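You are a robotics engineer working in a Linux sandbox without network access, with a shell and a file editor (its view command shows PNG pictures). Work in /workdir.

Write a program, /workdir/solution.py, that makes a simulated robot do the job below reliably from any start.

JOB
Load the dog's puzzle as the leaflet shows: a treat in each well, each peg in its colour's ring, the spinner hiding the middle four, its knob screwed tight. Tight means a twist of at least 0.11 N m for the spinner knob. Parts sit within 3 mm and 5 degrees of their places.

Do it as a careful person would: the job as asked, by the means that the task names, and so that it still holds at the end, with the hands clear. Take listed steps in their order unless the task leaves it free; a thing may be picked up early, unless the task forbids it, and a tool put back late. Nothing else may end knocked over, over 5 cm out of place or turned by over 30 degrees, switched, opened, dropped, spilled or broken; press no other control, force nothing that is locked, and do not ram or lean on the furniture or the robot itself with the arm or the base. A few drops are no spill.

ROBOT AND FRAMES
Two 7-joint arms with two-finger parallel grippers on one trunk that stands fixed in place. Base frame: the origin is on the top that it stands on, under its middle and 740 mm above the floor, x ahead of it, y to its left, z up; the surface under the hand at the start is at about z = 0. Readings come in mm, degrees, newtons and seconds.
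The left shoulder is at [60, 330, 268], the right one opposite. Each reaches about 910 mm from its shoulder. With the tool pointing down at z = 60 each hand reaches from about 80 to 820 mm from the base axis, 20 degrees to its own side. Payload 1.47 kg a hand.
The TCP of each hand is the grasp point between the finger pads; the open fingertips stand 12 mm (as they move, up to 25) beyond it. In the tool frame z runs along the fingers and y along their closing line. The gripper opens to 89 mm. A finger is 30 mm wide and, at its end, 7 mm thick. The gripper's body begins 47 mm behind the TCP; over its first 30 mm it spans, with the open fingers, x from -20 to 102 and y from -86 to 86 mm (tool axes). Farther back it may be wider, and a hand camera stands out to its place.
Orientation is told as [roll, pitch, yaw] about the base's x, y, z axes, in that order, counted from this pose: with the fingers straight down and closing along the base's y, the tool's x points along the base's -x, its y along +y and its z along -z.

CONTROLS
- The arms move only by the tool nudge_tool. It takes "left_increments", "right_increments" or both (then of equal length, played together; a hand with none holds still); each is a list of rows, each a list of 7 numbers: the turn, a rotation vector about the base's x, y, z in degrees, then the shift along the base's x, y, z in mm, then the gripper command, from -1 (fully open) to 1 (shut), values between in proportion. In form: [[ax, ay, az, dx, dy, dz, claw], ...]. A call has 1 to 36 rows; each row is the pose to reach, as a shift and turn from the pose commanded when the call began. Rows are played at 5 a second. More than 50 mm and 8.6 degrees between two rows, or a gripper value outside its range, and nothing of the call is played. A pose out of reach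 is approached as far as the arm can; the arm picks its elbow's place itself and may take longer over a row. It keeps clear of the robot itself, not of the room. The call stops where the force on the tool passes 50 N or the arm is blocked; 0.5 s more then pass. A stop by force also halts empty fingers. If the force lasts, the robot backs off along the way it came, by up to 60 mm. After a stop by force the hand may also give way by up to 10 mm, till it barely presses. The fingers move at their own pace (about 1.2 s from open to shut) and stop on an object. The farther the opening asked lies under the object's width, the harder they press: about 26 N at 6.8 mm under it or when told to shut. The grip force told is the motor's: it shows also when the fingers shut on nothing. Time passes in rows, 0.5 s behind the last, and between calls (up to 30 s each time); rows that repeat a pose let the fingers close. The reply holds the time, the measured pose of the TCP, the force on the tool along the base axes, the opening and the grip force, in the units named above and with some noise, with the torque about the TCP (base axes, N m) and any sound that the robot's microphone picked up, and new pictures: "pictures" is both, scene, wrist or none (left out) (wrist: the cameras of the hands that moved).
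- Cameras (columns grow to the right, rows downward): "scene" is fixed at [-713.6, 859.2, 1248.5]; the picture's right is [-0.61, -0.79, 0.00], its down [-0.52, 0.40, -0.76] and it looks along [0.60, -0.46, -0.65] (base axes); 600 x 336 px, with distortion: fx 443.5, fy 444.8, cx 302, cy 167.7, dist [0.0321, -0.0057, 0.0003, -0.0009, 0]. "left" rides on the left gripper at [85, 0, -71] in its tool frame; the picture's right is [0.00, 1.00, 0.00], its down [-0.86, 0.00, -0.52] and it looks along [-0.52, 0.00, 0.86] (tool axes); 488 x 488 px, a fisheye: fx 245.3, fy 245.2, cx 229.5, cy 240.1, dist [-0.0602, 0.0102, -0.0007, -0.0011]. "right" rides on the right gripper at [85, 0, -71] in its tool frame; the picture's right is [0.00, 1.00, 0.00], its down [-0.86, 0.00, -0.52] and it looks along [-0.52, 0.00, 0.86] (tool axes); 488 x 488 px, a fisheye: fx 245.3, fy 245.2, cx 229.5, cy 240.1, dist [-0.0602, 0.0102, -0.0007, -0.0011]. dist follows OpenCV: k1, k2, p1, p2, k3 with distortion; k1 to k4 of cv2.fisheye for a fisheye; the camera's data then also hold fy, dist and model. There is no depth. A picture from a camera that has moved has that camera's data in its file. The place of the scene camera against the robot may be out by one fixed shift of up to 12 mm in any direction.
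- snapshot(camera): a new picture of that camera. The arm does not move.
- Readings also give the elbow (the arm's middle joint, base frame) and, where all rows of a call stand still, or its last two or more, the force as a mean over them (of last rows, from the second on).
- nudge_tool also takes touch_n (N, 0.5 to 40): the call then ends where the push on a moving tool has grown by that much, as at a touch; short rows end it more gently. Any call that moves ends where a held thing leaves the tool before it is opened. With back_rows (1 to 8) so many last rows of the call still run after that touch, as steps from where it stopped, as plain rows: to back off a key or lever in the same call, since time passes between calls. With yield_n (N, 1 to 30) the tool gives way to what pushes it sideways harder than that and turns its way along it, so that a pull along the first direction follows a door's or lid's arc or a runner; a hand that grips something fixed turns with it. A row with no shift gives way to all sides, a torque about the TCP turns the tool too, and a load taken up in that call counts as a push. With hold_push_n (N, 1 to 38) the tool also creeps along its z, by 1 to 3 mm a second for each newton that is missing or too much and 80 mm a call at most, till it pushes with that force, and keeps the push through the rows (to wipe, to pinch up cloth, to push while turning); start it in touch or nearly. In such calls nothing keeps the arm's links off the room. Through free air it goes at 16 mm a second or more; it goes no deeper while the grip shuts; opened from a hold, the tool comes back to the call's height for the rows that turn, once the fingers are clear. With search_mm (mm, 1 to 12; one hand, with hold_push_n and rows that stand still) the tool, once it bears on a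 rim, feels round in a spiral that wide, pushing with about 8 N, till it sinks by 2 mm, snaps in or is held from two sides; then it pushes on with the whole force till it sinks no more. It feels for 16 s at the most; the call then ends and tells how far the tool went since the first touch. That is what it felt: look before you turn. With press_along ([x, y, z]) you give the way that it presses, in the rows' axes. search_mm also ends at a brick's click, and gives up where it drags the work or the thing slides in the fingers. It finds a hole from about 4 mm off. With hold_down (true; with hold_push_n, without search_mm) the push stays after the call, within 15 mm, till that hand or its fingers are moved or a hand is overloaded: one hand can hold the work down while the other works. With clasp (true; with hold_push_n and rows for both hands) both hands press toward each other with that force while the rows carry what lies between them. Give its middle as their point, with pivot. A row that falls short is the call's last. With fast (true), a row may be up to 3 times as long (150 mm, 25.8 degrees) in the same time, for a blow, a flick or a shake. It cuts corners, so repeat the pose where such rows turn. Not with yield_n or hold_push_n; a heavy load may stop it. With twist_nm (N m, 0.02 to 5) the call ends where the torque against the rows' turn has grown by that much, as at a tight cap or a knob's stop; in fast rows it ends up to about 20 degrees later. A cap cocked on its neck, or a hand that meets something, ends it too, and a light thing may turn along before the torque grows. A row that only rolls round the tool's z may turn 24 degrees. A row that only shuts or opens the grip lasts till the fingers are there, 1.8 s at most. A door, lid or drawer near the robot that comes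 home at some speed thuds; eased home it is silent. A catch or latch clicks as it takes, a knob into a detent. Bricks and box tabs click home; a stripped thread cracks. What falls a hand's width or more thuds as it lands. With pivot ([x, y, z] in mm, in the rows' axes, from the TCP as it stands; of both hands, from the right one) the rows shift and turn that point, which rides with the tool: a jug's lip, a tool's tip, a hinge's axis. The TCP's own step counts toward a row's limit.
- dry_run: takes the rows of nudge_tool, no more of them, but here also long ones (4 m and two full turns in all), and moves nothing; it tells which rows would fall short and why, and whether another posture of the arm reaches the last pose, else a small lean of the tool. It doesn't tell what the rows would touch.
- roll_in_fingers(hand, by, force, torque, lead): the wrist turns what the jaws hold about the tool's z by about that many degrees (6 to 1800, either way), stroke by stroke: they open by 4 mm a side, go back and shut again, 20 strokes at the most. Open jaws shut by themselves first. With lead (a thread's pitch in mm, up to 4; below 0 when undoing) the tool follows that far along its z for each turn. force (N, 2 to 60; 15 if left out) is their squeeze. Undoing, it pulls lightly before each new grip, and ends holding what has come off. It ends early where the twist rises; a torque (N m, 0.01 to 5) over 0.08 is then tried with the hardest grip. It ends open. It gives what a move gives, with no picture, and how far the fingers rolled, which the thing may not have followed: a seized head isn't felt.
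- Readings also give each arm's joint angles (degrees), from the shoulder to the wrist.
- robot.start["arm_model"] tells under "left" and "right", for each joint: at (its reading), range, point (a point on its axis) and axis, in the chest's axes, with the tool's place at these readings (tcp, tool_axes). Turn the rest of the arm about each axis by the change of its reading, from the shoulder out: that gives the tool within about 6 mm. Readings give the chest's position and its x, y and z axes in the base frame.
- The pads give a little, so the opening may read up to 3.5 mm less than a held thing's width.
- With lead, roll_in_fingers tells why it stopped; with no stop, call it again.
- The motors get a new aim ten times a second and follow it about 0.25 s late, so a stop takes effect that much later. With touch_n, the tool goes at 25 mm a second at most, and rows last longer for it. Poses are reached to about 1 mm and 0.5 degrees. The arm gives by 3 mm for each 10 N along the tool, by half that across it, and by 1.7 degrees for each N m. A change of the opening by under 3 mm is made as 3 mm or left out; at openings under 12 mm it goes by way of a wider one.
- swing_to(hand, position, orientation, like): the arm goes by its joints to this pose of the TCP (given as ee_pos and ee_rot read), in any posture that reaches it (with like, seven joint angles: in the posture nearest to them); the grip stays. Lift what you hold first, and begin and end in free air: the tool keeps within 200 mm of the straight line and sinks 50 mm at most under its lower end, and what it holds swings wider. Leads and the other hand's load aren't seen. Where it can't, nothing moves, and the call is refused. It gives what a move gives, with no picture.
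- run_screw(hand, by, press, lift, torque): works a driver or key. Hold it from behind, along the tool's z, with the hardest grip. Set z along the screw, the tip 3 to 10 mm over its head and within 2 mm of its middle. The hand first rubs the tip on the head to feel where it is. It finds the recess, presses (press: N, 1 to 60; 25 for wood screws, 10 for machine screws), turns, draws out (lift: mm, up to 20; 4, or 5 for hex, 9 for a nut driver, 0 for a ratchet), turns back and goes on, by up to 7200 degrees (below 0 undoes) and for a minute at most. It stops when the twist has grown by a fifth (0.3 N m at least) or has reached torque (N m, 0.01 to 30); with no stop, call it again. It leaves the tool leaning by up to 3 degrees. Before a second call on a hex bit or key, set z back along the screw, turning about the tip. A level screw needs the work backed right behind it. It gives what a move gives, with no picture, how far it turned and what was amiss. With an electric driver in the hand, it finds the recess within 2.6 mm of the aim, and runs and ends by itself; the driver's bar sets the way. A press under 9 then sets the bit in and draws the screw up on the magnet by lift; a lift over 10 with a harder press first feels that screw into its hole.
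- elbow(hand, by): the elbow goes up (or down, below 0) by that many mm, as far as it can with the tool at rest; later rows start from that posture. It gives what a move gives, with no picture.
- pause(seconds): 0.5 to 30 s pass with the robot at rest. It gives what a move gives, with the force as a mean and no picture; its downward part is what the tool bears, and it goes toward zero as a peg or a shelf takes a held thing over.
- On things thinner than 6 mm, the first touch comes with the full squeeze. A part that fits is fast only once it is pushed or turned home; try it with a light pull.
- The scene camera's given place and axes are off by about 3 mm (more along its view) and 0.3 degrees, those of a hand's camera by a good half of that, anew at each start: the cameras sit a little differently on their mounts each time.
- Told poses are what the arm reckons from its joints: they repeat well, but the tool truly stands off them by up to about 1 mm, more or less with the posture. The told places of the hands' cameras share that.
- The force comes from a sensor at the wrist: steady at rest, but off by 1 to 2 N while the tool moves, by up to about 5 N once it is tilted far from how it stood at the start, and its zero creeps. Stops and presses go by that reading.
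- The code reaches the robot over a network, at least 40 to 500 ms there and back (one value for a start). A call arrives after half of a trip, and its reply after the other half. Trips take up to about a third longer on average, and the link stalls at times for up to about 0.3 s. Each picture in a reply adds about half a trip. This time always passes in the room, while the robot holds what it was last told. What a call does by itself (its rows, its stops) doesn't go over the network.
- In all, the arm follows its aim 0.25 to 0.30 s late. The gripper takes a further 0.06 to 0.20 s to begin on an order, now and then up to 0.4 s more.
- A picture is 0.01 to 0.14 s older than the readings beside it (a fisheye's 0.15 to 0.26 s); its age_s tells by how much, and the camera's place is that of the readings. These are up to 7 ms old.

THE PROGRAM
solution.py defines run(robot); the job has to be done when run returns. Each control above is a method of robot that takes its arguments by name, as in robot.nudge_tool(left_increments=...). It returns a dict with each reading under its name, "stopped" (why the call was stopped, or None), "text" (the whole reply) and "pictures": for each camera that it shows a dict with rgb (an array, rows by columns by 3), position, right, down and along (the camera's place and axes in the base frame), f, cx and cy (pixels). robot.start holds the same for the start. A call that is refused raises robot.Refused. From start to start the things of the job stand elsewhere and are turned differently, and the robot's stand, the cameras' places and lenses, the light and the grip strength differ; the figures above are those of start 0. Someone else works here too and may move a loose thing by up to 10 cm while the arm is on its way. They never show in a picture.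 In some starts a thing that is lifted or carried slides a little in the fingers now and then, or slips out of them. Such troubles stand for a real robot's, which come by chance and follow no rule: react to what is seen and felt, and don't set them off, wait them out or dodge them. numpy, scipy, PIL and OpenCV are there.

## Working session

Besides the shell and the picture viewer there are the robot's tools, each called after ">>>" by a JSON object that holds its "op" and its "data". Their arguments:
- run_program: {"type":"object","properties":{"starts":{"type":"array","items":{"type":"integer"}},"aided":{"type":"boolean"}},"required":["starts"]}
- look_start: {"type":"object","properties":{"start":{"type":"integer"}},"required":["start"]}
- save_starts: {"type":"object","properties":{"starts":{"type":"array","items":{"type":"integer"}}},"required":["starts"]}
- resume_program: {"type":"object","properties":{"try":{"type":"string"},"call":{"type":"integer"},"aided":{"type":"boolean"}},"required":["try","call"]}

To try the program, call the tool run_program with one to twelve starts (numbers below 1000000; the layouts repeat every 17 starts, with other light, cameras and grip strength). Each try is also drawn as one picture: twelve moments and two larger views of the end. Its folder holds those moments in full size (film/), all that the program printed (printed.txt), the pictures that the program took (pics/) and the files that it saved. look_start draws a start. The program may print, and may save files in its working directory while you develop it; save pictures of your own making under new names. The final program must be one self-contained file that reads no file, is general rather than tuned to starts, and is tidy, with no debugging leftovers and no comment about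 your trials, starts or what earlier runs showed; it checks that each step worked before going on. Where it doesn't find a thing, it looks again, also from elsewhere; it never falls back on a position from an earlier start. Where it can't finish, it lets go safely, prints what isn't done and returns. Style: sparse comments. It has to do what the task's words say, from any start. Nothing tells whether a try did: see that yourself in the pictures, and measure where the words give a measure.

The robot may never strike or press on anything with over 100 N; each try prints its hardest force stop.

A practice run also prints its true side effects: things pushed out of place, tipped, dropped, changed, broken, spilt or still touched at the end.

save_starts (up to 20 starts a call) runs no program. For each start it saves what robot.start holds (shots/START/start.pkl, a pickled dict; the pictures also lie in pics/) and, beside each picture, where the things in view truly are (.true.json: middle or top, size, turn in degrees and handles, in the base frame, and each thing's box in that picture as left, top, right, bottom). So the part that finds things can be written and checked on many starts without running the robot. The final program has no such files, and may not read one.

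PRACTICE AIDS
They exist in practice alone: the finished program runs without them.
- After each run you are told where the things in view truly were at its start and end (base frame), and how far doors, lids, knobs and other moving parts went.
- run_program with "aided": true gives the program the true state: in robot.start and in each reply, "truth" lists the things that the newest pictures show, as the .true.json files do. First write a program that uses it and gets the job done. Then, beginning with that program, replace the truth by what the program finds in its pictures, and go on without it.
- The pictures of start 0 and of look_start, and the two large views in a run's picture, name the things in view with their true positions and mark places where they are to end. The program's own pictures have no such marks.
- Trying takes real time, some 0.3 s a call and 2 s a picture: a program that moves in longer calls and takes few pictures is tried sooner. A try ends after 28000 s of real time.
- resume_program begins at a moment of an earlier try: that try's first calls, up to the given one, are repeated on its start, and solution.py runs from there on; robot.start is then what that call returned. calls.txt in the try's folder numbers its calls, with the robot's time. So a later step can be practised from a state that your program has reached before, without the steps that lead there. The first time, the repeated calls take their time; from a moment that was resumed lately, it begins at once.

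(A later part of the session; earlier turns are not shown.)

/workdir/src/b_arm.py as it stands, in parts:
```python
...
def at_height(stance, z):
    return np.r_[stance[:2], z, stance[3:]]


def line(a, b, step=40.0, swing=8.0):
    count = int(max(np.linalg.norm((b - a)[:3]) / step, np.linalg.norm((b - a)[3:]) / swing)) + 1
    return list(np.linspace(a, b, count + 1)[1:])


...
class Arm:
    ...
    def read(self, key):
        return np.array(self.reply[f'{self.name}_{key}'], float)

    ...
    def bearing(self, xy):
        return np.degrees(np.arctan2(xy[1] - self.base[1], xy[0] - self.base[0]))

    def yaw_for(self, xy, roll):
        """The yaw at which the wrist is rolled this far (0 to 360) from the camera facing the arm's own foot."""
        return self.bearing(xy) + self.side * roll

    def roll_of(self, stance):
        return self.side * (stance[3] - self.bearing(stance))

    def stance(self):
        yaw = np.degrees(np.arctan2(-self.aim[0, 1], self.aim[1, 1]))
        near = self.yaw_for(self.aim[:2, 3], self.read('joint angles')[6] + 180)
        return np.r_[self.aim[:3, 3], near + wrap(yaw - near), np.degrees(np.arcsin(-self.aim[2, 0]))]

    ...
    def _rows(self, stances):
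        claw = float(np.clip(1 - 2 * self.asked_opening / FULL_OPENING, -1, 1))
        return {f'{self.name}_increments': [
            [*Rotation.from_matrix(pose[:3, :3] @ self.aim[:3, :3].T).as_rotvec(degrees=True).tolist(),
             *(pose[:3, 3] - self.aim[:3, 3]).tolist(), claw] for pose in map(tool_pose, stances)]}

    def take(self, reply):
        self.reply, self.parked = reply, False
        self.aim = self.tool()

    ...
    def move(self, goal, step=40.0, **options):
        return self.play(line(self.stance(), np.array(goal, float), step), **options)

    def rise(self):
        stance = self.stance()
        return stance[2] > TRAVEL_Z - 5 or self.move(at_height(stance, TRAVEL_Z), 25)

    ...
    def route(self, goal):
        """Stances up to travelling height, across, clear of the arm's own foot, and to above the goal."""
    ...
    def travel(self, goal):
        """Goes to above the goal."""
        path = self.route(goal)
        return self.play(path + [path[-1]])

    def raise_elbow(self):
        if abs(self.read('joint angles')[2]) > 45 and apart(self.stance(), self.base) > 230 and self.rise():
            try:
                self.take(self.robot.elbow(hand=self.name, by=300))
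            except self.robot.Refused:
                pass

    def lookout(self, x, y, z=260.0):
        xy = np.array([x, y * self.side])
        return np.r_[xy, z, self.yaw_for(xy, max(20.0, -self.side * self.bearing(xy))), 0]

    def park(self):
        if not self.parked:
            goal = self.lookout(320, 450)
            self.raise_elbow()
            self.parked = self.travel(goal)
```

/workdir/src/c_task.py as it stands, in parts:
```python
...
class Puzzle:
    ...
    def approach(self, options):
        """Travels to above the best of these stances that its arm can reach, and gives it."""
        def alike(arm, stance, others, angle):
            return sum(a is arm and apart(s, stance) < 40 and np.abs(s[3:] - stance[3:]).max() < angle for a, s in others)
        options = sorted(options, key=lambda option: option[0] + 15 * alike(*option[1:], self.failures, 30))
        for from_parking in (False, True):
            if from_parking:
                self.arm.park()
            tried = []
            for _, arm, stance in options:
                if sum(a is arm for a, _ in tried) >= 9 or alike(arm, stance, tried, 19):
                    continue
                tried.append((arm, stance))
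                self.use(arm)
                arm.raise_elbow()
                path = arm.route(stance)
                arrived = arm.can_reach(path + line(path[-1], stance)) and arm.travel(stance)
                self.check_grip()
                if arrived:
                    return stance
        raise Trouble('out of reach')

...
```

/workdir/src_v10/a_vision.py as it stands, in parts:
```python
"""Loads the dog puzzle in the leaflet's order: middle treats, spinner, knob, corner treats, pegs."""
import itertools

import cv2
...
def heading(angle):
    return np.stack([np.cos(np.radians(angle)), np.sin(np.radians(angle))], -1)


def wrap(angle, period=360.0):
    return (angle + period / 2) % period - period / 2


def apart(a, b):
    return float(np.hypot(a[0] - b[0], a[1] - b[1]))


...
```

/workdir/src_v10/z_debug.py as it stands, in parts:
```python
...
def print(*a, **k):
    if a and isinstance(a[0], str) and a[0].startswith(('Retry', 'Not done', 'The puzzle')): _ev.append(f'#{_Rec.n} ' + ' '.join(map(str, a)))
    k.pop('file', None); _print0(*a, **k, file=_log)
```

```bash
cd /workdir; awk 'NR>=130 && NR<=226' runs/038_start85/calls.txt | awk '{printf "%s:%s:%s  ", $1,$2,substr($4,1,5)} END{print ""}' | fold -w 220; awk 'NR>=474 && NR<=640' runs/038_start85/calls.txt | grep -v "dry_run\|elbow" | awk '{printf "%s:%s:%s  ", $1,$2,substr($4,1,5)} END{print ""}' | fold -w 220; python3 - <<'E'
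import json,glob,re
for f in sorted(glob.glob('/workdir/runs/038_start85/pics/*_left.json'), key=lambda s:int(re.findall(r'(\d+)_left',s)[0])):
    d=json.load(open(f)); n=re.findall(r'(\d+)_left',f)[0]
    if int(n)>=300: print(n, [round(v) for v in d['position']], [round(v,2) for v in d['along']], {k:v for k,v in d.items() if k in('t','call')})
E
```

```text
130:175.4:elbow  131:175.5:dry_r  132:178.8:nudge  133:178.9:snaps  134:180.3:nudge  135:180.4:snaps  136:188.0:nudge  137:189.2:nudge  138:190.3:nudge  139:190.4:snaps  140:191.8:elbow  141:195.2:nudge  142:199.3:nudge 
 143:199.4:snaps  144:202.5:nudge  145:202.6:snaps  146:206.1:nudge  147:206.2:snaps  148:209.9:nudge  149:209.9:snaps  150:210.6:dry_r  151:214.8:nudge  152:214.9:snaps  153:216.3:nudge  154:218.3:nudge  155:218.4:snaps
  156:220.3:nudge  157:222.0:nudge  158:222.1:snaps  159:223.8:nudge  160:223.9:dry_r  161:226.8:nudge  162:226.8:snaps  163:232.6:nudge  164:233.8:nudge  165:235.4:nudge  166:235.5:dry_r  167:237.7:nudge  168:237.7:snap
s  169:239.4:nudge  170:241.6:nudge  171:241.7:snaps  172:243.5:nudge  173:245.5:nudge  174:245.6:snaps  175:247.2:nudge  176:247.3:dry_r  177:253.3:nudge  178:253.4:snaps  179:254.8:nudge  180:254.8:snaps  181:257.5:nud
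ge  182:264.1:nudge  183:328.1:roll_  184:328.8:nudge  185:330.6:nudge  186:393.5:roll_  187:394.3:nudge  188:396.1:nudge  189:420.0:roll_  190:421.2:nudge  191:422.2:nudge  192:423.8:nudge  193:424.8:nudge  194:424.8:sn
aps  195:425.1:snaps  196:430.6:nudge  197:432.1:elbow  198:432.2:dry_r  199:433.1:elbow  200:433.2:dry_r  201:434.0:elbow  202:434.1:dry_r  203:435.0:elbow  204:435.0:dry_r  205:435.9:elbow  206:435.9:dry_r  207:436.8:e
lbow  208:436.9:dry_r  209:437.8:elbow  210:437.8:dry_r  211:438.7:elbow  212:438.7:dry_r  213:439.6:elbow  214:439.7:dry_r  215:440.6:elbow  216:441.7:nudge  217:441.8:dry_r  218:441.8:dry_r  219:441.9:dry_r  220:441.9:
dry_r  221:442.0:dry_r  222:442.0:dry_r  223:442.1:dry_r  224:442.1:dry_r  225:442.2:dry_r  226:443.1:elbow  
476:700.7:nudge  477:700.7:snaps  478:701.9:nudge  479:704.7:nudge  480:706.1:nudge  481:707.5:nudge  483:710.4:nudge  484:710.5:snaps  485:715.2:nudge  486:715.3:snaps  487:720.0:nudge  488:720.0:snaps  508:738.5:nudge 
 509:740.5:nudge  538:752.4:nudge  548:754.2:nudge  549:756.4:nudge  550:756.4:snaps  551:761.4:nudge  552:761.4:snaps  553:766.1:nudge  554:766.1:snaps  555:775.5:nudge  556:777.8:nudge  559:784.1:nudge  560:784.2:snaps
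  561:785.2:nudge  562:787.2:nudge  563:787.3:snaps  564:789.1:nudge  565:790.9:nudge  566:791.0:snaps  567:792.6:nudge  569:796.4:nudge  570:796.5:snaps  571:798.1:nudge  572:798.2:snaps  573:800.3:nudge  574:801.4:nudg
e  575:803.0:nudge  576:804.4:nudge  577:804.4:snaps  597:819.3:nudge  626:831.0:nudge  636:833.1:nudge  637:835.7:nudge  638:835.7:snaps  639:840.7:nudge  640:840.7:snaps  
303 [368, 286, 208] [-0.56, 0.18, -0.81] {}
306 [366, 286, 122] [-0.56, 0.19, -0.81] {}
309 [367, 286, 99] [-0.56, 0.19, -0.81] {}
314 [304, 12, 208] [-0.12, -0.58, -0.81] {}
316 [303, 13, 138] [-0.12, -0.57, -0.81] {}
321 [304, 13, 209] [-0.12, -0.58, -0.81] {}
325 [176, 459, 215] [0.51, -0.08, -0.86] {}
333 [214, 485, 216] [0.5, -0.14, -0.85] {}
335 [357, 522, 216] [-0.37, -0.37, -0.85] {}
337 [317, 380, 216] [-0.13, 0.5, -0.86] {}
410 [345, 392, 202] [-0.64, -0.02, -0.77] {}
413 [344, 392, 115] [-0.64, -0.02, -0.77] {}
417 [300, 327, 216] [0.12, 0.5, -0.86] {}
419 [400, 434, 217] [-0.49, -0.15, -0.86] {}
421 [256, 467, 216] [0.38, -0.35, -0.86] {}
497 [228, 285, 215] [0.38, 0.35, -0.86] {}
501 [229, 286, 127] [0.38, 0.36, -0.85] {}
504 [229, 286, 106] [0.38, 0.35, -0.85] {}
509 [280, 1, 216] [0.51, -0.07, -0.86] {}
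511 [280, 1, 144] [0.51, -0.07, -0.86] {}
516 [280, 1, 215] [0.52, -0.08, -0.85] {}
520 [233, 365, 217] [0.17, 0.48, -0.86] {}
527 [273, 380, 216] [0.14, 0.5, -0.85] {}
530 [378, 484, 216] [-0.5, -0.13, -0.86] {}
532 [236, 523, 216] [0.36, -0.37, -0.86] {}
605 [327, 305, 191] [-0.7, 0.18, -0.69] {}
608 [327, 308, 106] [-0.7, 0.18, -0.69] {}
611 [326, 307, 80] [-0.7, 0.18, -0.69] {}
616 [204, 6, 192] [-0.44, 0.57, -0.69] {}
618 [206, 9, 119] [-0.44, 0.57, -0.69] {}
623 [205, 8, 191] [-0.45, 0.57, -0.69] {}
693 [250, 300, 330] [0.49, 0.18, -0.85] {}
763 [250, 300, 330] [0.49, 0.18, -0.86] {}
833 [251, 300, 330] [0.49, 0.18, -0.86] {}
903 [250, 300, 331] [0.49, 0.18, -0.85] {}
973 [250, 299, 330] [0.48, 0.18, -0.86] {}
1043 [251, 300, 330] [0.49, 0.18, -0.85] {}
1115 [251, 300, 330] [0.49, 0.18, -0.86] {}
```

```bash
cd /workdir; cat src/a_vision.py src/b_arm.py src/c_task.py > solution.py; cat >> solution.py <<'E'

def run(robot):
    np.set_printoptions(precision=1, suppress=True, linewidth=200)
    P = Puzzle(robot)
    for a in P.arms:
        print(a.name, a.read('ee_pos'), a.read('ee_rot'), 'J', a.read('joint angles'), 'E', a.read('elbow'), 'st', a.stance(), 'roll', a.roll_of(a.stance()))
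    a = P.arms[0]
    print([ (j['range']) for j in robot.start['arm_model']['left']['joints']] if 'arm_model' in robot.start and 'joints' in robot.start['arm_model']['left'] else robot.start.get('arm_model'))
    a.raise_elbow()
    print(a.reply['text'][-600:]); print('J', a.read('joint angles'), 'E', a.read('elbow'))
    for xy in ((284, 495), (262, 444), (317, 424)):
      for roll in (40, 180, 300):
        st = np.r_[xy, 20, a.yaw_for(xy, roll), 0]
        path = a.route(st); s = path + line(path[-1], st)
        picks = np.unique(np.linspace(0, len(s) - 1, 30).round().astype(int))
        print(xy, roll, len(picks), robot.dry_run(**a._rows([s[i] for i in picks]))['text'][:420])
E
```

```text
(no output)
```

>>> {"op": "resume_program", "data": {"try": "038_start85", "call": 196}}

```text
start 85: the program ran to its end; ended at 433 s after 10 calls; force stops 0; side effects: none; picture: runs/039_start85/film.png
truly, at the start (base frame, mm): dog puzzle board middle [252.0, 41.0, 39.0], turned -49.0 degrees; dog treat middle [284.0, 495.0, 12.0], turned -109.0 degrees; dog treat middle [262.0, 444.0, 12.0], turned -109.0 degrees; dog treat middle [247.0, 389.0, 12.0], turned -109.0 degrees; dog treat middle [224.0, 334.0, 12.0], turned -109.0 degrees; dog treat middle [338.0, 474.0, 12.0], turned -109.0 degrees; dog treat middle [317.0, 424.0, 12.0], turned -109.0 degrees; dog treat middle [301.0, 371.0, 12.0], turned -109.0 degrees; dog treat middle [280.0, 316.0, 12.0], turned -109.0 degrees; puzzle peg middle [464.0, -251.0, 26.0], turned 29.0 degrees; puzzle peg middle [452.0, -402.0, 26.0], turned 115.0 degrees; puzzle peg middle [484.0, -85.0, 26.0], turned -34.0 degrees; puzzle peg middle [278.0, -251.0, 26.0], turned 19.0 degrees; clover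 spinner middle [599.0, 268.0, 14.0], turned -105.0 degrees; spinner knob middle [113.0, -229.0, 10.0], turned 98.0 degrees; leaflet middle [651.0, -55.0, 133.0], turned -84.0 degrees
truly, at the end (base frame, mm): dog puzzle board middle [252.0, 41.0, 39.0], turned -49.0 degrees; dog treat middle [207.0, 45.0, 16.0], turned -97.0 degrees; dog treat middle [262.0, 444.0, 12.0], turned -109.0 degrees; dog treat middle [247.0, 389.0, 12.0], turned -109.0 degrees; dog treat middle [224.0, 334.0, 12.0], turned -109.0 degrees; dog treat middle [248.0, -6.0, 16.0], turned -118.0 degrees; dog treat middle [299.0, 38.0, 16.0], turned 164.0 degrees; dog treat middle [255.0, 87.0, 16.0], turned 85.0 degrees; dog treat middle [280.0, 316.0, 12.0], turned -109.0 degrees; puzzle peg middle [464.0, -251.0, 26.0], turned 29.0 degrees; puzzle peg middle [452.0, -402.0, 26.0], turned 115.0 degrees; puzzle peg middle [484.0, -85.0, 26.0], turned -34.0 degrees; puzzle peg middle [278.0, -251.0, 26.0], turned 19.0 degrees; clover spinner middle [251.0, 41.0, 50.0], turned -139.0 degrees; spinner knob middle [252.0, 41.0, 75.0], turned -131.0 degrees; treat tin middle [281.0, 406.0, 5.0], turned -109.0 degrees
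, [-175.0, 175.0], [-95.0, 178.0], [-175.0, 175.0]], 'point': [[60.0, -330.0, 0.0], [60.0, -330.0, 0.0], [52.2, -334.0, 292.9], [96.6, -306.0, 294.5], [391.4, -120.5, 249.9], [391.4, -120.5, 249.9], [455.7, -80.0, 152.9]], 'axis': [[0.0, 0.0, 1.0], [-0.4501, 0.893, 0.0], [-0.0268, -0.0135, 0.9996], [-0.5329, 0.8462, -0.0028], [0.7955, 0.4998, -0.3426], [-0.532, 0.8467, 0.0001], [-0.0001, 0.0, -1.0]], 'slides': [False, False, False, False, False, False, False], 'tcp': [455.7, -80.0, 3.1], 'tool_axes': [[-1.0, -0.0004, 0.0001], [-0.0004, 1.0, 0.0], [-0.0001, 0.0, -1.0]]}}
4, 0.0]
left_opening: 42.8
left_gripper_force: 0.0
left_joint angles: [-169.8, 43.7, 153.0, 144.0, -18.7, 77.2, -140.9]
left_elbow: [-102.0, 382.9, 512.1]
left hand out of reach, approached as far as the arm can: row 1
right_ee_pos: [320.5, -450.1, 260.0]
right_ee_rot: [0.1, 0.0, -44.8]
right_force: [0.0, -0.2, 0.3]
right_ft_torque: [0.01, 0.0, 0.0]
right_opening: 49.6
right_gripper_force: 0.1
right_joint angles: [31.0, -53.7, -40.1, 142.6, -31.4, 84.4, -127.4]
right_elbow: [-104.9, -467.9, 474.0]
chest position: [0.0, 0.1, 267.8]
chest axes: [[1.0, 0.0, 0.0], [0.0, 1.0, 0.0], [0.0, 0.0, 1.0]]
J [-169.8   43.7  153.   144.   -18.7   77.2 -140.9] E [-102.   382.9  512.1]
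(284, 495) 40 10 every row is in reach
(284, 495) 180 30 every row is in reach
(284, 495) 300 30 left hand would fall short: row 18, 19, 20, 21, 22, 23, 24, 25, 26, 27, 28, 29, 30 (row 18: joint 2, 7 at its end (1 is at the shoulder); short by 3.0 mm and 92.0 degrees; another posture of the arm reaches the last pose)
(262, 444) 40 10 left hand would fall short: row 9, 10 (row 9: the arm would meet the robot's body; short by 11.0 mm and 0.0 degrees; another posture of the arm reaches the last pose)
(262, 444) 180 30 left hand would fall short: row 29, 30 (row 29: the arm would meet the robot's body; short by 21.0 mm and 0.0 degrees; another posture of the arm reaches the last pose)
(262, 444) 300 30 left hand would fall short: row 18, 19, 20, 21, 22, 23, 24, 25, 26, 27, 28, 29, 30 (row 18: joint 2, 7 at its end (1 is at the shoulder); short by 3.0 mm and 87.0 degrees; another posture of the arm reaches the last pose)
(317, 424) 40 9 every row is in reach
(317, 424) 180 29 every row is in reach
(317, 424) 300 30 left hand would fall short: row 19, 20, 21, 22, 23, 24, 25, 26, 27, 28, 29, 30 (row 19: joint 2, 7 at its end (1 is at the shoulder); short by 1.0 mm and 85.0 degrees; another posture of the arm reaches the last pose)
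```

```bash
cd /workdir; head -c 1500 runs/039_start85/printed.txt; echo; cat > dev/jscan.py <<'E'
import pickle,glob,sys,numpy as np
for f in sorted(glob.glob('/workdir/runs/0*/log.pkl')):
    if int(f.split('/')[3][:3])<int(sys.argv[1]): continue
    try: L=pickle.load(open(f,'rb'))
    except Exception as e: continue
    out=[]
    for h in ('left','right'):
        J=np.array([R[h+'_joint angles'] for n,k,R in L if isinstance(R,dict) and h+'_joint angles' in R])
        out.append(f"{h[0]} J1[{J[:,0].min():.0f},{J[:,0].max():.0f}] J3[{J[:,2].min():.0f},{J[:,2].max():.0f}] J5[{J[:,4].min():.0f},{J[:,4].max():.0f}] start{J[0,:3].round()}")
        big=abs(J[:,2]).max()>80 if h=='left' else big or abs(J[:,2]).max()>80
    if big: print(f.split('/')[3], *out)
print('done')
E
python3 dev/jscan.py 15; ls runs/0*/log.pkl | wc -l
```

```text
left [320.1 449.9 260.3] [-0.1  0.  44.8] J [-127.9   71.1  132.9  140.2  -44.6   99.3 -111.5] E [-72.8 563.  397. ] st [320.1 449.9 260.3  44.8  -0. ] roll 20.05140659952585
right [ 320.4 -450.3  260.2] [  0.1   0.  -44.7] J [  31.   -53.7  -40.1  142.6  -31.4   84.5 -127.4] E [-104.9 -467.9  474. ] st [ 320.4 -450.3  260.2  -44.7   -0. ] roll 19.90393328910617
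{'left': {'at': [58.28, -40.26, -32.01, 123.51, -20.19, 92.26, -148.0], 'range': [[-175.0, 175.0], [-116.0, 118.0], [-175.0, 175.0], [-3.0, 181.0], [-175.0, 175.0], [-95.0, 178.0], [-175.0, 175.0]], 'point': [[60.0, 330.0, 0.0], [60.0, 330.0, 0.0], [-39.6, 491.1, 223.6], [2.0, 476.8, 252.4], [304.0, 319.2, 337.3], [304.0, 319.2, 337.3], [368.3, 279.3, 240.1]], 'axis': [[0.0, 0.0, -1.0], [0.8506, 0.5258, 0.0], [0.3398, -0.5497, -0.7631], [0.5086, 0.7899, -0.3426], [-0.8472, 0.53, -0.0356], [0.5303, 0.8478, 0.0025], [0.002, -0.0042, 1.0]], 'slides': [False, False, False, False, False, False, False], 'tcp': [368.0, 279.9, 90.3], 'tool_axes': [[-1.0, 0.0005, 0.002], [0.0005, 1.0, 0.0041], [-0.002, 0.0042, -1.0]]}, 'right': {'at': [26.75, -1.72, 5.45, 111.75, 0.18, 69.97, -147.88], 'range': [[-175.0, 175.0], [-116.0, 118.0], [-175.0, 175.0], [-3.0, 181.0], [-175.0, 175.0], [-95.0, 178.0], [-175.0, 175.0]], 'point': [[60.0, -330.0, 0.0], [60.0, -330.0, 0.0], [52.2, -334.0, 292.9], [96.6, -306.0, 294.5], [391.4, -120.5, 249.9], [391.4, -120.5, 249.9], [455.7, -80.0, 152.9]], 'axis': [[0.0, 0.0, 1.0], [-0.4501, 0.893, 0.0], [
015_start4 l J1[-26,107] J3[-76,99] J5[-139,139] start[ 39. -20. -16.] r J1[-13,77] J3[-46,49] J5[-34,3] start[ 77. -39. -46.]
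015_start5 l J1[-175,129] J3[-102,166] J5[-149,100] start[ 76. -42. -42.] r J1[-71,98] J3[-45,46] J5[-55,99] start[ 38. -11.   1.]
016_start0 l J1[-174,91] J3[-81,175] J5[-176,59] start[ 53. -21. -42.] r J1[-27,44] J3[-46,96] J5[-57,145] start[11.  7. 22.]
016_start3 l J1[-18,120] J3[-105,59] J5[-93,140] start[28. -2.  3.] r J1[19,82] J3[-48,39] J5[-116,21] start[ 82. -30. -48.]
020_start3 l J1[-34,50] J3[-31,83] J5[-29,43] start[28. -2.  3.] r J1[-36,149] J3[-144,91] J5[-82,48] start[ 82. -30. -48.]
020_start5 l J1[-127,105] J3[-116,165] J5[-57,58] start[ 76. -42. -42.] r J1[-17,89] J3[-66,69] J5[-89,59] start[ 38. -11.   1.]
021_start11 l J1[1,37] J3[-21,8] J5[-14,3] start[37. 17.  8.] r J1[-56,58] J3[-42,119] J5[-33,43] start[-56. -17.  22.]
021_start17 l J1[-40,83] J3[-76,98] J5[-42,42] start[ 74. -45. -43.] r J1[-28,80] J3[-48,64] J5[-50,17] start[26. -4.  4.]
021_start30 l J1[-55,148] J3[-166,69] J5[-57,58] start[ 80. -46. -47.] r J1[-57,115] J3[-60,83] J5[-59,48] start[ 38. -11.   2.]
021_start31 l J1[-49,87] J3[-49,70] J5[-44,37] start[ 80. -45. -48.] r J1[-8,174] J3[-118,44] J5[-64,16] start[25. -3.  6.]
025_start1 l J1[26,93] J3[-102,-1] J5[-30,2] start[ 62. -28. -23.] r J1[-15,99] J3[-63,71] J5[-38,37] start[ 83. -23. -50.]
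025_start7 l J1[25,82] J3[-37,9] J5[-28,18] start[48.  7.  2.] r J1[-53,43] J3[-82,58] J5[-39,35] start[-53. -36.  25.]
026_start32 l J1[-39,75] J3[-85,81] J5[-74,21] start[ 61. -38. -25.] r J1[18,83] J3[-48,-11] J5[-48,21] start[ 49. -16. -11.]
026_start33 l J1[-33,88] J3[-83,90] J5[-72,32] start[ 79. -27. -57.] r J1[8,87] J3[-70,25] J5[-51,3] start[ 62. -27. -24.]
026_start37 l J1[-25,56] J3[-29,104] J5[-34,31] start[28. -2.  3.] r J1[-12,78] J3[-46,65] J5[-37,37] start[ 78. -37. -46.]
026_start38 l J1[-11,91] J3[-79,39] J5[-52,14] start[ 75. -22. -50.] r J1[-10,76] J3[-86,34] J5[-75,17] start[ 63. -30. -25.]
026_start39 l J1[-48,74] J3[-81,89] J5[-70,34] start[ 63. -38. -26.] r J1[-112,74] J3[-66,158] J5[-53,50] start[ 46. -15.  -8.]
026_start40 l J1[-27,82] J3[-85,65] J5[-72,30] start[ 64. -41. -36.] r J1[17,112] J3[-53,28] J5[-55,16] start[ 48. -18. -11.]
027_start0 l J1[-36,79] J3[-82,77] J5[-49,46] start[ 53. -21. -42.] r J1[-22,16] J3[-13,33] J5[-8,19] start[11.  7. 22.]
027_start1 l J1[-10,81] J3[-50,51] J5[-52,46] start[ 62. -28. -23.] r J1[33,157] J3[-104,-41] J5[-47,-13] start[ 83. -23. -50.]
027_start2 l J1[-17,82] J3[-47,58] J5[-43,22] start[ 40. -12.  -1.] r J1[-137,74] J3[-44,159] J5[-43,3] start[ 74. -41. -42.]
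027_start7 l J1[13,48] J3[-29,2] J5[-20,-0] start[48.  7.  2.] r J1[-54,89] J3[-67,120] J5[-66,33] start[-53. -36.  25.]
028_start43 l J1[-37,72] J3[-90,57] J5[-57,18] start[ 62. -33. -25.] r J1[14,71] J3[-48,22] J5[-33,24] start[ 44. -13.  -5.]
028_start45 l J1[10,43] J3[-27,5] J5[-18,-0] start[43.  2.  5.] r J1[-53,98] J3[-111,115] J5[-34,36] start[-52. -32.  24.]
028_start47 l J1[-155,91] J3[-64,135] J5[-75,62] start[-68. -14.  -2.] r J1[17,93] J3[-56,33] J5[-47,65] start[ 48. -16. -10.]
028_start48 l J1[-70,62] J3[-72,103] J5[-50,55] start[-70. -14.  -1.] r J1[-26,65] J3[-42,52] J5[-33,22] start[ 6.  6. 22.]
028_start49 l J1[-46,92] J3[-86,63] J5[-96,33] start[ 72. -32. -58.] r J1[30,105] J3[-55,-26] J5[-50,26] start[ 83. -19. -51.]
028_start50 l J1[-15,77] J3[-56,49] J5[-43,94] start[ 40. -11. -13.] r J1[7,111] J3[-87,25] J5[-52,63] start[ 83. -23. -51.]
028_start53 l J1[-121,89] J3[-36,131] J5[-86,53] start[ 44. -17.  -7.] r J1[-34,78] J3[-46,69] J5[-37,32] start[ 78. -35. -46.]
028_start54 l J1[-173,93] J3[-65,173] J5[-88,44] start[ 48. -15. -10.] r J1[-10,81] J3[-48,72] J5[-40,59] start[ 81. -32. -48.]
029_start11 l J1[0,47] J3[-21,42] J5[-14,22] start[37. 17.  8.] r J1[-56,52] J3[-94,54] J5[-29,42] start[-56. -17.  22.]
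029_start49 l J1[-152,92] J3[-86,168] J5[-78,50] start[ 72. -32. -58.] r J1[30,105] J3[-55,-30] J5[-51,27] start[ 83. -19. -51.]
029_start7 l J1[13,48] J3[-29,2] J5[-20,-0] start[48.  7.  2.] r J1[-60,55] J3[-45,120] J5[-34,50] start[-53. -36.  25.]
030_start11 l J1[-86,175] J3[-168,93] J5[-71,57] start[37. 17.  8.] r J1[-86,175] J3[-175,80] J5[-56,64] start[-56. -17.  22.]
030_start2 l J1[-46,143] J3[-72,39] J5[-58,41] start[ 40. -12.  -1.] r J1[-174,118] J3[-59,166] J5[-58,60] start[ 74. -41. -42.]
030_start30 l J1[-174,121] J3[-95,168] J5[-57,55] start[ 80. -46. -47.] r J1[-176,175] J3[-111,173] J5[-70,61] start[ 38. -11.   2.]
031_start2 l J1[-33,132] J3[-54,40] J5[-58,25] start[ 40. -12.  -1.] r J1[-25,104] J3[-50,82] J5[-58,46] start[ 74. -41. -42.]
031_start30 l J1[-38,99] J3[-58,72] J5[-50,51] start[ 80. -46. -47.] r J1[-6,97] J3[-48,82] J5[-50,32] start[ 38. -11.   2.]
032_start14 l J1[-175,76] J3[-57,167] J5[-62,28] start[ 70. -40. -43.] r J1[7,80] J3[-51,26] J5[-30,22] start[ 44. -14.  -5.]
032_start8 l J1[-21,115] J3[-88,78] J5[-82,37] start[ 81. -42. -48.] r J1[-10,79] J3[-51,61] J5[-41,30] start[ 45. -16.  -7.]
033_start56 l J1[-38,78] J3[-64,60] J5[-48,33] start[ 37. -24. -17.] r J1[-109,80] J3[-72,142] J5[-62,54] start[ 56. -21. -18.]
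033_start57 l J1[-175,114] J3[-86,161] J5[-81,42] start[ 82. -50. -43.] r J1[11,111] J3[-55,28] J5[-55,17] start[ 41. -13.  -2.]
033_start58 l J1[10,46] J3[-27,6] J5[-19,-1] start[46.  8.  6.] r J1[-53,62] J3[-52,102] J5[-42,35] start[-53. -45.  22.]
033_start59 l J1[-55,72] J3[-80,55] J5[-57,20] start[ 53. -32. -18.] r J1[-6,70] J3[-62,30] J5[-48,13] start[ 60. -23. -22.]
033_start60 l J1[-33,76] J3[-90,50] J5[-61,12] start[ 62. -34. -24.] r J1[16,74] J3[-55,22] J5[-36,28] start[ 47.  -9. -18.]
033_start62 l J1[11,48] J3[-28,4] J5[-19,-0] start[48.  8.  4.] r J1[-69,62] J3[-85,67] J5[-42,44] start[-69. -17.  42.]
033_start63 l J1[-46,94] J3[-68,99] J5[-60,49] start[ 75. -51. -48.] r J1[-1,68] J3[-47,20] J5[-33,5] start[ 36. -10.   4.]
033_start66 l J1[-55,115] J3[-86,106] J5[-81,32] start[ 83. -39. -48.] r J1[2,64] J3[-46,8] J5[-40,11] start[30. -5. -0.]
034_start13 l J1[-21,110] J3[-80,54] J5[-73,103] start[ 82. -44. -46.] r J1[-19,85] J3[-52,73] J5[-53,83] start[30. -6. -0.]
034_start5 l J1[-39,106] J3[-83,62] J5[-76,80] start[ 76. -42. -42.] r J1[-6,111] J3[-71,59] J5[-60,44] start[ 38. -11.   1.]
034_start9 l J1[-175,77] J3[-81,157] J5[-80,54] start[ 36. -25. -16.] r J1[-25,72] J3[-47,56] J5[-50,78] start[ 52. -17. -14.]
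037_start72 l J1[-7,81] J3[-47,67] J5[-49,18] start[ 38. -18. -16.] r J1[-5,77] J3[-83,24] J5[-66,12] start[ 77. -37. -46.]
037_start73 l J1[-38,72] J3[-82,52] J5[-72,17] start[ 62. -34. -25.] r J1[-108,77] J3[-68,135] J5[-56,53] start[ 49. -19. -12.]
037_start77 l J1[-42,112] J3[-88,64] J5[-81,21] start[ 81. -41. -50.] r J1[14,72] J3[-53,22] J5[-33,26] start[ 45. -14.  -6.]
done
114
```

```bash
cd /workdir; cat src/a_vision.py src/b_arm.py src/c_task.py > solution.py; cat >> solution.py <<'E'

def run(robot):
    np.set_printoptions(precision=1, suppress=True, linewidth=200)
    P = Puzzle(robot)
    a = P.arms[0]
    def show(w): print(w, a.reply['t'], a.read('ee_pos'), a.read('ee_rot'), 'J', a.read('joint angles'), 'E', a.read('elbow'), a.reply['stopped'])
    def swing(st, like):
        try:
            a.take(robot.swing_to(hand='left', position=st[:3].tolist(), orientation=[0, 0, float(wrap(st[3]))], like=like))
            print([l for l in a.reply['text'].split('\n') if not l.startswith(('left_', 'right_', 'chest'))])
        except robot.Refused as e: print('refused', e)
        show('swung')
    show('start')
    st = a.lookout(320, 450)
    swing(st, [-a.side * a.bearing(st), -40, 0, 140, 0, 80, a.roll_of(st) - 180])
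    swing(st, [-170, 44, 153, 144, -19, 77, -141])
    xy = a.base + 470 * heading(10 * a.side)
    st = np.r_[xy, 260, a.yaw_for(xy, 20), 0]
    a.travel(st); show('out')
    swing(st, [-a.side * a.bearing(st), 0, 0, 112, 0, 70, a.roll_of(st) - 180])
    a.park(); show('park')
E
```

```text
(no output)
```

>>> {"op": "resume_program", "data": {"try": "038_start85", "call": 196}}

```text
start 85: the program ran to its end; ended at 446 s after 5 calls; force stops 0; side effects: none; picture: runs/040_start85/film.png
truly, at the start (base frame, mm): dog puzzle board middle [252.0, 41.0, 39.0], turned -49.0 degrees; dog treat middle [284.0, 495.0, 12.0], turned -109.0 degrees; dog treat middle [262.0, 444.0, 12.0], turned -109.0 degrees; dog treat middle [247.0, 389.0, 12.0], turned -109.0 degrees; dog treat middle [224.0, 334.0, 12.0], turned -109.0 degrees; dog treat middle [338.0, 474.0, 12.0], turned -109.0 degrees; dog treat middle [317.0, 424.0, 12.0], turned -109.0 degrees; dog treat middle [301.0, 371.0, 12.0], turned -109.0 degrees; dog treat middle [280.0, 316.0, 12.0], turned -109.0 degrees; puzzle peg middle [464.0, -251.0, 26.0], turned 29.0 degrees; puzzle peg middle [452.0, -402.0, 26.0], turned 115.0 degrees; puzzle peg middle [484.0, -85.0, 26.0], turned -34.0 degrees; puzzle peg middle [278.0, -251.0, 26.0], turned 19.0 degrees; clover spinner middle [599.0, 268.0, 14.0], turned -105.0 degrees; spinner knob middle [113.0, -229.0, 10.0], turned 98.0 degrees; leaflet middle [651.0, -55.0, 133.0], turned -84.0 degrees
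truly, at the end (base frame, mm): dog puzzle board middle [252.0, 41.0, 39.0], turned -49.0 degrees; dog treat middle [262.0, 444.0, 12.0], turned -109.0 degrees; dog treat middle [247.0, 389.0, 12.0], turned -109.0 degrees; dog treat middle [224.0, 334.0, 12.0], turned -109.0 degrees; dog treat middle [280.0, 316.0, 12.0], turned -109.0 degrees; puzzle peg middle [464.0, -251.0, 26.0], turned 29.0 degrees; puzzle peg middle [452.0, -402.0, 26.0], turned 115.0 degrees; puzzle peg middle [484.0, -85.0, 26.0], turned -34.0 degrees; puzzle peg middle [278.0, -251.0, 26.0], turned 19.0 degrees; clover spinner middle [251.0, 41.0, 50.0], turned -139.0 degrees; treat tin middle [281.0, 406.0, 5.0], turned -109.0 degrees; can of pet food middle [705.0, -505.0, 55.0], turned -115.0 degrees
start 430.6 [320.1 449.9 260.3] [-0.1  0.  44.8] J [-127.9   71.1  132.9  140.2  -44.6   99.3 -111.5] E [-72.8 563.  397. ] None
['t: 434.3']
swung 434.3 [319.8 449.7 260.3] [ 0.1  0.1 44.7] J [ -17.8  -38.4   -5.5  144.8   -3.7   73.6 -156.3] E [-75.9 292.  530.1] None
['t: 438.6']
swung 438.6 [320.  450.1 260.5] [-0.1  0.  44.7] J [-161.8   46.9  147.5  143.6  -23.5   79.3 -136. ] E [-106.   414.   500.9] None
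out 441.0 [523.5 411.1 259.2] [ 0.3 -0.2 30.1] J [-125.2    2.3  116.3  112.9   -2.5   68.1 -157.9] E [105.1 348.  562. ] None
['t: 444.1']
swung 444.1 [522.9 411.7 260.3] [ 0.   0.2 30.1] J [ -18.7   -0.9    8.6  112.6    0.2   68.5 -160.2] E [107.1 337.7 561.9] None
park 446.4 [319.5 449.9 259.7] [ 0.  -0.2 44.8] J [ -25.4  -38.5    0.6  145.1    0.3   73.2 -160.3] E [-67.2 269.  530. ] None
```

View /workdir/runs/040_start85/film.png

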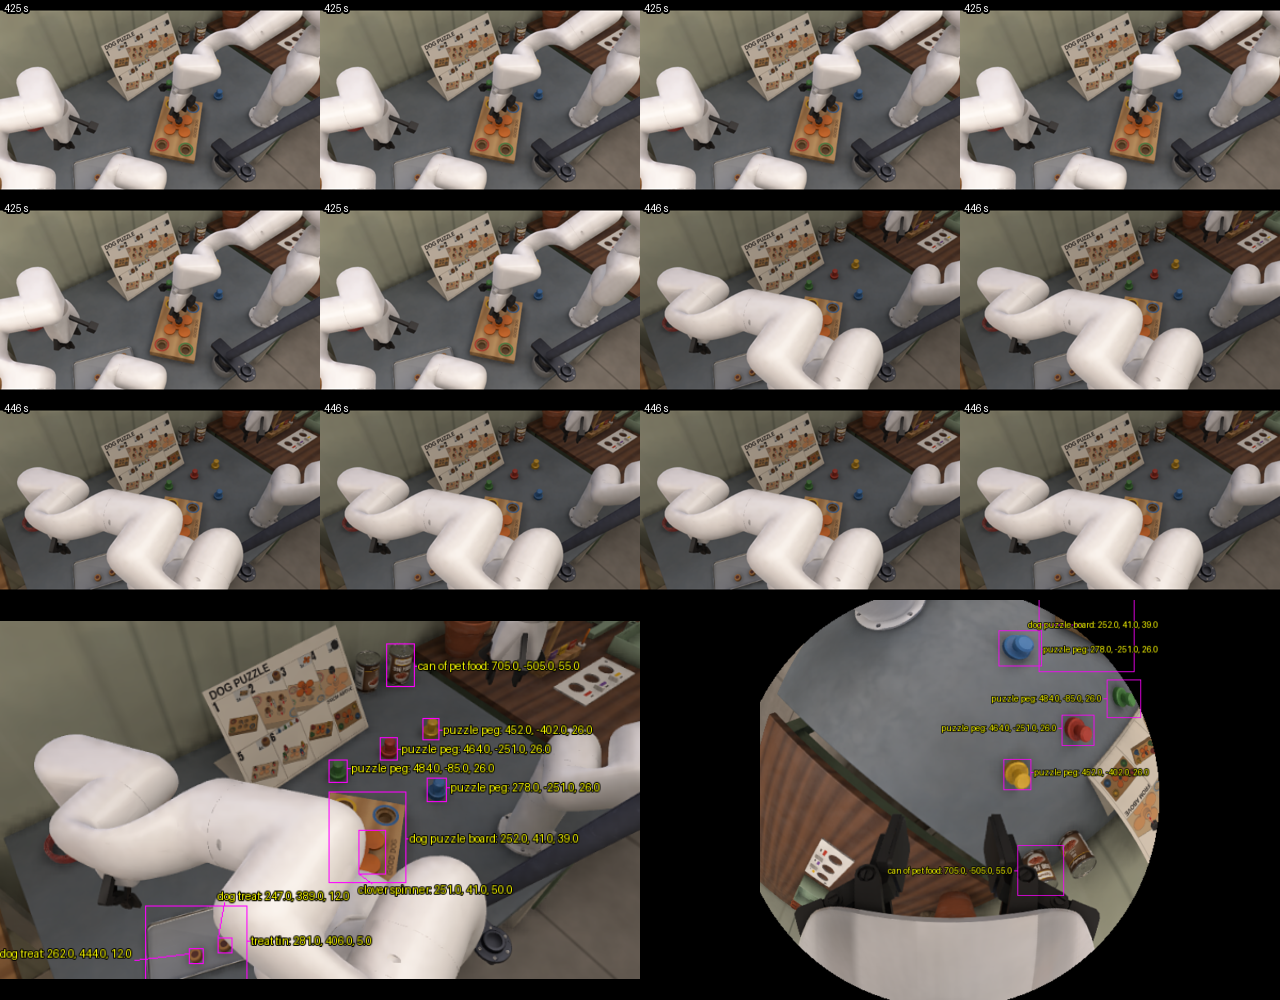

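```bash
cd /workdir; cat > dev/jflip.py <<'E'
import pickle,sys,numpy as np
np.set_printoptions(precision=0, suppress=True, linewidth=200)
for run,h in [('033_start57','left'),('033_start56','right'),('037_start73','right'),('032_start14','left'),('028_start54','left'),('033_start66','left')]:
    L=pickle.load(open(f'/workdir/runs/{run}/log.pkl','rb'))
    rows=[(i,n,np.array(R[h+'_joint angles']),np.array(R[h+'_ee_pos'])) for i,(n,k,R) in enumerate(L) if isinstance(R,dict) and h+'_joint angles' in R and n not in('dry_run','snapshot')]
    rows=[r for j,r in enumerate(rows) if j==0 or abs(r[2]-rows[j-1][2]).max()>8]
    k=next(j for j,r in enumerate(rows) if abs(r[2][2])>90)
    print(run,h)
    for r in rows[max(k-3,0):k+3]: print('  ',r[0],r[1],r[2][:4],r[3])
    print('   last', rows[-1][2][:4], 'n>90:', sum(abs(r[2][2])>90 for r in rows), 'of', len(rows))
E
python3 dev/jflip.py
```

```text
033_start57 left
   46 nudge_tool [-24. -27.  90. 144.] [230.  -8.  74.]
   51 nudge_tool [-10. -32.  70. 141.] [230.  -8. 145.]
   53 elbow [ 13. -16.  50. 143.] [230.  -8. 144.]
   55 nudge_tool [-21. -31. 101. 130.] [226. -14. 145.]
   56 nudge_tool [-31. -37. 114. 132.] [226. -13.  76.]
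   59 nudge_tool [-22. -25. 104. 130.] [225. -12. 144.]
   last [-141.   60.  136.  142.] n>90: 73 of 95
033_start56 right
   310 nudge_tool [-28. -12.  24. 154.] [ 399. -354.   90.]
   313 nudge_tool [-28.  -4.  25. 156.] [ 399. -355.   52.]
   316 nudge_tool [-28. -20.  24. 150.] [ 399. -355.  145.]
   318 nudge_tool [-39. -48.  95. 114.] [223. 141. 145.]
   320 nudge_tool [-44. -46. 105. 117.] [223. 142.  93.]
   324 nudge_tool [-40. -43.  98. 115.] [223. 141. 146.]
   last [-109.   90.  135.  138.] n>90: 5 of 33
037_start73 right
   323 nudge_tool [-17. -19.  13. 150.] [ 399. -356.  145.]
   325 nudge_tool [-17. -11.  13. 154.] [ 400. -355.   90.]
   331 nudge_tool [-19. -19.  15. 150.] [ 400. -355.  146.]
   333 nudge_tool [-40. -44.  97. 114.] [222. 142. 145.]
   339 nudge_tool [-40. -42.  99. 115.] [222. 143. 145.]
   345 elbow [-60. -18. 127. 117.] [222. 143. 145.]
   last [-108.   90.  135.  138.] n>90: 6 of 34
032_start14 left
   87 nudge_tool [ 29. -22.  38. 149.] [190.  14. 145.]
   89 nudge_tool [ 25. -10.  44. 154.] [188.  13.  74.]
   94 nudge_tool [ 29. -23.  39. 149.] [189.  12. 145.]
   97 nudge_tool [-24. -29. 106. 126.] [186.  10. 145.]
   98 nudge_tool [-32. -37. 116. 128.] [185.  10.  75.]
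   101 nudge_tool [-27. -23. 110. 126.] [185.   9. 144.]
   last [-117.   82.  133.  139.] n>90: 74 of 110
028_start54 left
   163 nudge_tool [ 21. -28.  14. 168.] [283. 188.  90.]
   164 nudge_tool [ 21. -20.  14. 170.] [283. 188.  57.]
   169 nudge_tool [ 21. -37.  12. 163.] [283. 188. 145.]
   174 nudge_tool [-40. -30. 108. 116.] [ 177. -157.  145.]
   176 nudge_tool [-46. -37. 118. 118.] [ 177. -159.   75.]
   181 nudge_tool [-40. -30. 109. 115.] [ 176. -159.  145.]
   last [-132.   67.  134.  141.] n>90: 42 of 88
033_start66 left
   218 nudge_tool [-30. -29.  41. 175.] [235. 335.  35.]
   221 nudge_tool [-26. -52.  28. 166.] [234. 334. 145.]
   223 nudge_tool [-27. -21.  74. 135.] [269.  33. 145.]
   225 nudge_tool [-52. -17. 103. 138.] [269.  33.  73.]
   230 nudge_tool [-25. -18.  72. 135.] [269.  33. 145.]
   234 nudge_tool [-15. -52.  28. 166.] [212. 281. 145.]
   last [-33. -38.   6. 145.] n>90: 1 of 97
```

```bash
cd /workdir; python3 - <<'E'
p='src/b_arm.py'; s=open(p).read()
old=s[s.index("    def raise_elbow(self):"):]
new='''    def overturned(self):
        """Tells whether the shoulder or the wrist has twisted over, which costs the arm much of its reach."""
        return np.abs(self.read('joint angles')[[2, 4]]).max() > 90

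    def raise_elbow(self):
        if 45 < abs(self.read('joint angles')[2]) < 90 and apart(self.stance(), self.base) > 230 and self.rise():
            with contextlib.suppress(self.robot.Refused):
                self.take(self.robot.elbow(hand=self.name, by=300))

    def lookout(self, x, y, z=260.0):
        xy = np.array([x, y * self.side])
        return np.r_[xy, z, self.yaw_for(xy, max(20.0, -self.side * self.bearing(xy))), 0]

    def park(self):
        """Takes the hand out of the way, and the arm back to its usual posture."""
        if self.parked:
            return
        goal = self.lookout(320, 450)
        self.raise_elbow()
        self.travel(goal)
        if self.overturned() and self.move(at_height(self.stance(), goal[2])):
            posture = [-self.side * self.bearing(goal), -40, 0, 140, 0, 80, self.roll_of(goal) - 180]
            with contextlib.suppress(self.robot.Refused):
                self.take(self.robot.swing_to(hand=self.name, position=goal[:3].tolist(), orientation=[0, 0, float(goal[3])],
                                              like=[float(angle) for angle in posture]))
        self.parked = np.linalg.norm(self.stance()[:3] - goal[:3]) < 5
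'''
open(p,'w').write(s.replace(old,new))
p='src/a_vision.py'; s=open(p).read()
open(p,'w').write(s.replace("import itertools\n","import contextlib\nimport itertools\n",1))
p='src/c_task.py'; s=open(p).read()
old='''            if from_parking:
                self.arm.park()
'''
new='''            if from_parking or self.arm.overturned() and not self.load:
                self.arm.park()
'''
assert old in s
open(p,'w').write(s.replace(old,new))
E
grep -n "parked" src/*.py; ./build.sh
```

```text
src/b_arm.py:45:        self.calibrated = self.parked = False
src/b_arm.py:85:        self.reply, self.parked = reply, False
src/b_arm.py:168:        if self.parked:
src/b_arm.py:178:        self.parked = np.linalg.norm(self.stance()[:3] - goal[:3]) < 5
```

```bash
cd /workdir; for f in runs/02[5-9]*/log.txt runs/03*/log.txt; do n=$(grep -c "lower<insert<put_on<put_peg" $f); a=$(grep -c "move<insert<put_on<put_peg" $f); s=$(grep -c "search_mm" $f); if [ $a -gt 0 ] || [ $s -gt 0 ]; then echo $(basename $(dirname $f)) lowers=$n peg_rim=$a searches=$s; fi; done; ls runs/02[5-9]*/log.txt runs/03*/log.txt | wc -l
```

```text
026_start34 lowers=4 peg_rim=0 searches=1
028_start43 lowers=5 peg_rim=1 searches=0
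028_start45 lowers=5 peg_rim=1 searches=0
028_start52 lowers=5 peg_rim=1 searches=1
029_start11 lowers=0 peg_rim=7 searches=4
029_start49 lowers=0 peg_rim=1 searches=0
034_start5 lowers=5 peg_rim=1 searches=0
64
```

```bash
cd /workdir; for r in 034_start5 029_start49 028_start43; do echo == $r; grep -B5 -A9 "move<insert<put_on<put_peg" runs/$r/log.txt | cut -c1-190 | sed 's/<put_on<put_peg//; s/ T[-0-9.]* w/ w/' ; done
```

```text
== 034_start5
   fit see_held blue [439.89  19.41  41.32] yaw -46.3 lean 0.2 d[-0.    0.18  3.56] m0.93
   fit see_held blue [439.89  19.41  41.31] yaw -46.3 lean 0.2 d[-0.    0.18  7.54] m0.91
   fit see_held blue [439.27  19.36  41.97] yaw -46.3 lean 0.2 d[-0.62 -0.04  0.63] m0.89
   fit refine board [331.1   81.25   0.1 ] yaw -4.7 lean 0.0 d[0.07 0.28 0.1 ] m1.00
#602 t1214.1 l lower<insert {'touch_n': 4} p[440.1, 19.4, 86.1] r[-0.2, 0.0, 0.8] F[-0.2, -0.3, -0.8] w28.8/27.9 J3=-11.0 stopped in row 8 (left hand): the force on the t
#603 t1215.1 l move<insert  p[439.7, 19.6, 92.5] r[0.5, -0.1, 0.8] F[-0.2, -0.1, -0.9] w28.8/27.8 J3=-11.2 
#604 t1216.3 l align<_align<insert  p[439.7, 19.6, 92.4] r[0.5, -0.1, 0.8] F[-0.3, -0.2, -0.8] w28.8/27.9 J3=-11.2 
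   fit see_held blue [439.47  20.08  40.28] yaw -46.3 lean 0.5 d[-0.   -0.37  0.34] m0.94
   fit see_held blue [439.47  20.09  40.27] yaw -46.3 lean 0.5 d[-0.   -0.37  4.32] m0.94
   fit see_held blue [439.47  20.35  35.97] yaw -46.3 lean 0.5 d[ 0.   -0.1   4.03] m0.24
   fit see_held blue [439.22  20.03  40.55] yaw -46.3 lean 0.5 d[-0.25 -0.05  0.27] m0.94
   fit refine board [331.03  81.2    0.11] yaw -4.7 lean 0.0 d[-0.07 -0.05  0.11] m1.00
#606 t1220.2 l lower<insert {'touch_n': 4} p[439.9, 19.6, 78.0] r[0.1, 0.3, 0.8] F[-0.1, -0.4, -0.1] w28.8/27.9 J3=-10.5 stopped in row 13 (left hand): the force on the
#607 t1221.6 l grip<let_go  p[439.9, 19.6, 77.9] r[0.1, 0.3, 0.8] F[0.1, -0.5, -0.3] w42.4/0.0 J3=-10.5 
#608 t1223.0 l move<rise<let_go  p[439.3, 20.1, 144.7] r[-0.1, 0.1, 0.8] F[-0.2, -0.4, -0.5] w42.4/0.0 J3=-10.3 
== 029_start49
   fit see_held yellow [509.15  82.62  41.58] yaw -149.4 lean 0.4 d[0.   0.03 7.6 ] m0.93
   fit see_held yellow [509.99  82.74  40.86] yaw -149.4 lean 0.4 d[ 0.84 -0.05 -0.73] m0.91
   fit refine board [386.63  58.06   0.16] yaw -13.5 lean 0.0 d[-0.21  0.02  0.16] m1.00
#365 t682.2 l lower<_lw<insert {'touch_n': 4} p[508.7, 82.4, 86.6] r[-0.1, 0.3, 11.2] F[0.0, -0.5, 0.9] w28.8/27.8 J3=150.8 stopped in row 5 (left hand): the force on t
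   fit see_held yellow [509.2   82.34  36.  ] yaw -149.4 lean 0.1 d[ 0.28  0.03 -0.  ] m0.89
#367 t683.5 l move<insert  p[508.5, 82.7, 90.5] r[0.0, 0.3, 11.2] F[0.5, -0.6, 0.0] w28.8/28.3 J3=150.5 
#368 t684.6 l align<insert  p[507.7, 82.3, 90.6] r[-0.1, 0.3, 11.2] F[0.4, -0.7, 0.0] w28.8/28.0 J3=150.5 
   fit see_held yellow [508.2   82.23  39.8 ] yaw -149.4 lean 0.1 d[ 0.  -0.  -0.2] m0.91
   fit see_held yellow [508.2   82.23  39.79] yaw -149.4 lean 0.1 d[ 0.   -0.01  3.79] m0.89
   fit see_held yellow [508.2   82.23  34.02] yaw -149.4 lean 0.1 d[ 0.   -0.01  2.02] m0.34
   fit see_held yellow [508.94  82.38  39.11] yaw -149.4 lean 0.1 d[ 0.76  0.   -0.7 ] m0.91
   fit refine board [386.75  58.16   0.2 ] yaw -13.5 lean 0.0 d[0.13 0.1  0.2 ] m1.00
#370 t687.2 l lower<_lw<insert {'touch_n': 4} p[508.1, 81.9, 77.8] r[-0.1, 0.3, 11.2] F[0.6, -0.7, 1.0] w28.8/28.1 J3=150.7 stopped in row 7 (left hand): the force on t
#371 t688.5 l grip<let_go  p[508.2, 82.2, 77.7] r[0.5, -0.1, 11.3] F[0.4, -0.6, 0.4] w42.4/0.0 J3=150.3 
#372 t689.9 l move<rise<let_go  p[507.9, 82.8, 145.0] r[0.1, -0.1, 11.2] F[0.4, -0.9, 0.5] w42.4/0.0 J3=145.8 
== 028_start43
   fit see_held blue [ 272.76 -123.54   41.17] yaw -96.3 lean 0.3 d[-0.   -0.08  2.76] m0.74
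   fit see_held blue [ 272.76 -123.54   40.69] yaw -96.3 lean 0.3 d[-0.   -0.07  6.28] m0.60
   fit see_held blue [ 273.18 -122.72   42.53] yaw -96.3 lean 0.3 d[-0.92  0.01  1.23] m0.74
   fit refine board [334.28 -15.62   0.21] yaw -95.1 lean 0.0 d[0.02 0.67 0.21] m1.00
#256 t489.4 r lower<insert {'touch_n': 4} p[271.4, -124.6, 86.4] r[-0.1, -0.1, -115.4] F[-0.1, -0.7, 0.4] w29.6/28.3 J3=-23.1 stopped in row 5 (right hand): the force on
#257 t490.2 r move<insert  p[271.4, -124.6, 93.2] r[-0.1, -0.1, -115.4] F[-0.2, -0.1, 0.0] w29.6/28.3 J3=-22.7 
#258 t491.2 r align<insert  p[271.3, -124.6, 93.0] r[-0.1, -0.1, -115.4] F[-0.3, 0.0, -0.1] w29.6/28.0 J3=-22.7 
   fit see_held blue [ 272.85 -122.99   40.89] yaw -96.3 lean 0.3 d[-0.   -0.13  0.88] m0.79
   fit see_held blue [ 272.85 -122.99   40.87] yaw -96.3 lean 0.3 d[-0.   -0.13  4.87] m0.80
   fit see_held blue [ 272.85 -122.99   40.86] yaw -96.3 lean 0.3 d[-0.   -0.13  8.86] m0.79
   fit see_held blue [ 272.92 -122.82   41.15] yaw -96.3 lean 0.3 d[-0.18 -0.01  0.27] m0.77
   fit refine board [334.26 -16.02   0.11] yaw -95.2 lean 0.0 d[-0.02 -0.41  0.11] m1.00
#260 t493.6 r lower<insert {'touch_n': 4} p[271.0, -125.1, 78.1] r[0.0, -0.6, -115.4] F[-0.1, -0.6, 0.7] w29.6/27.5 J3=-23.0 stopped in row 7 (right hand): the force on 
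#261 t495.2 r grip<let_go  p[271.0, -125.1, 78.1] r[0.0, -0.6, -115.4] F[0.1, -0.5, 0.3] w42.8/0.0 J3=-23.0 
#262 t496.4 r move<rise<let_go  p[269.9, -125.7, 144.6] r[0.0, -0.5, -115.4] F[-0.2, 0.1, -0.2] w42.8/0.1 J3=-19.4 
```

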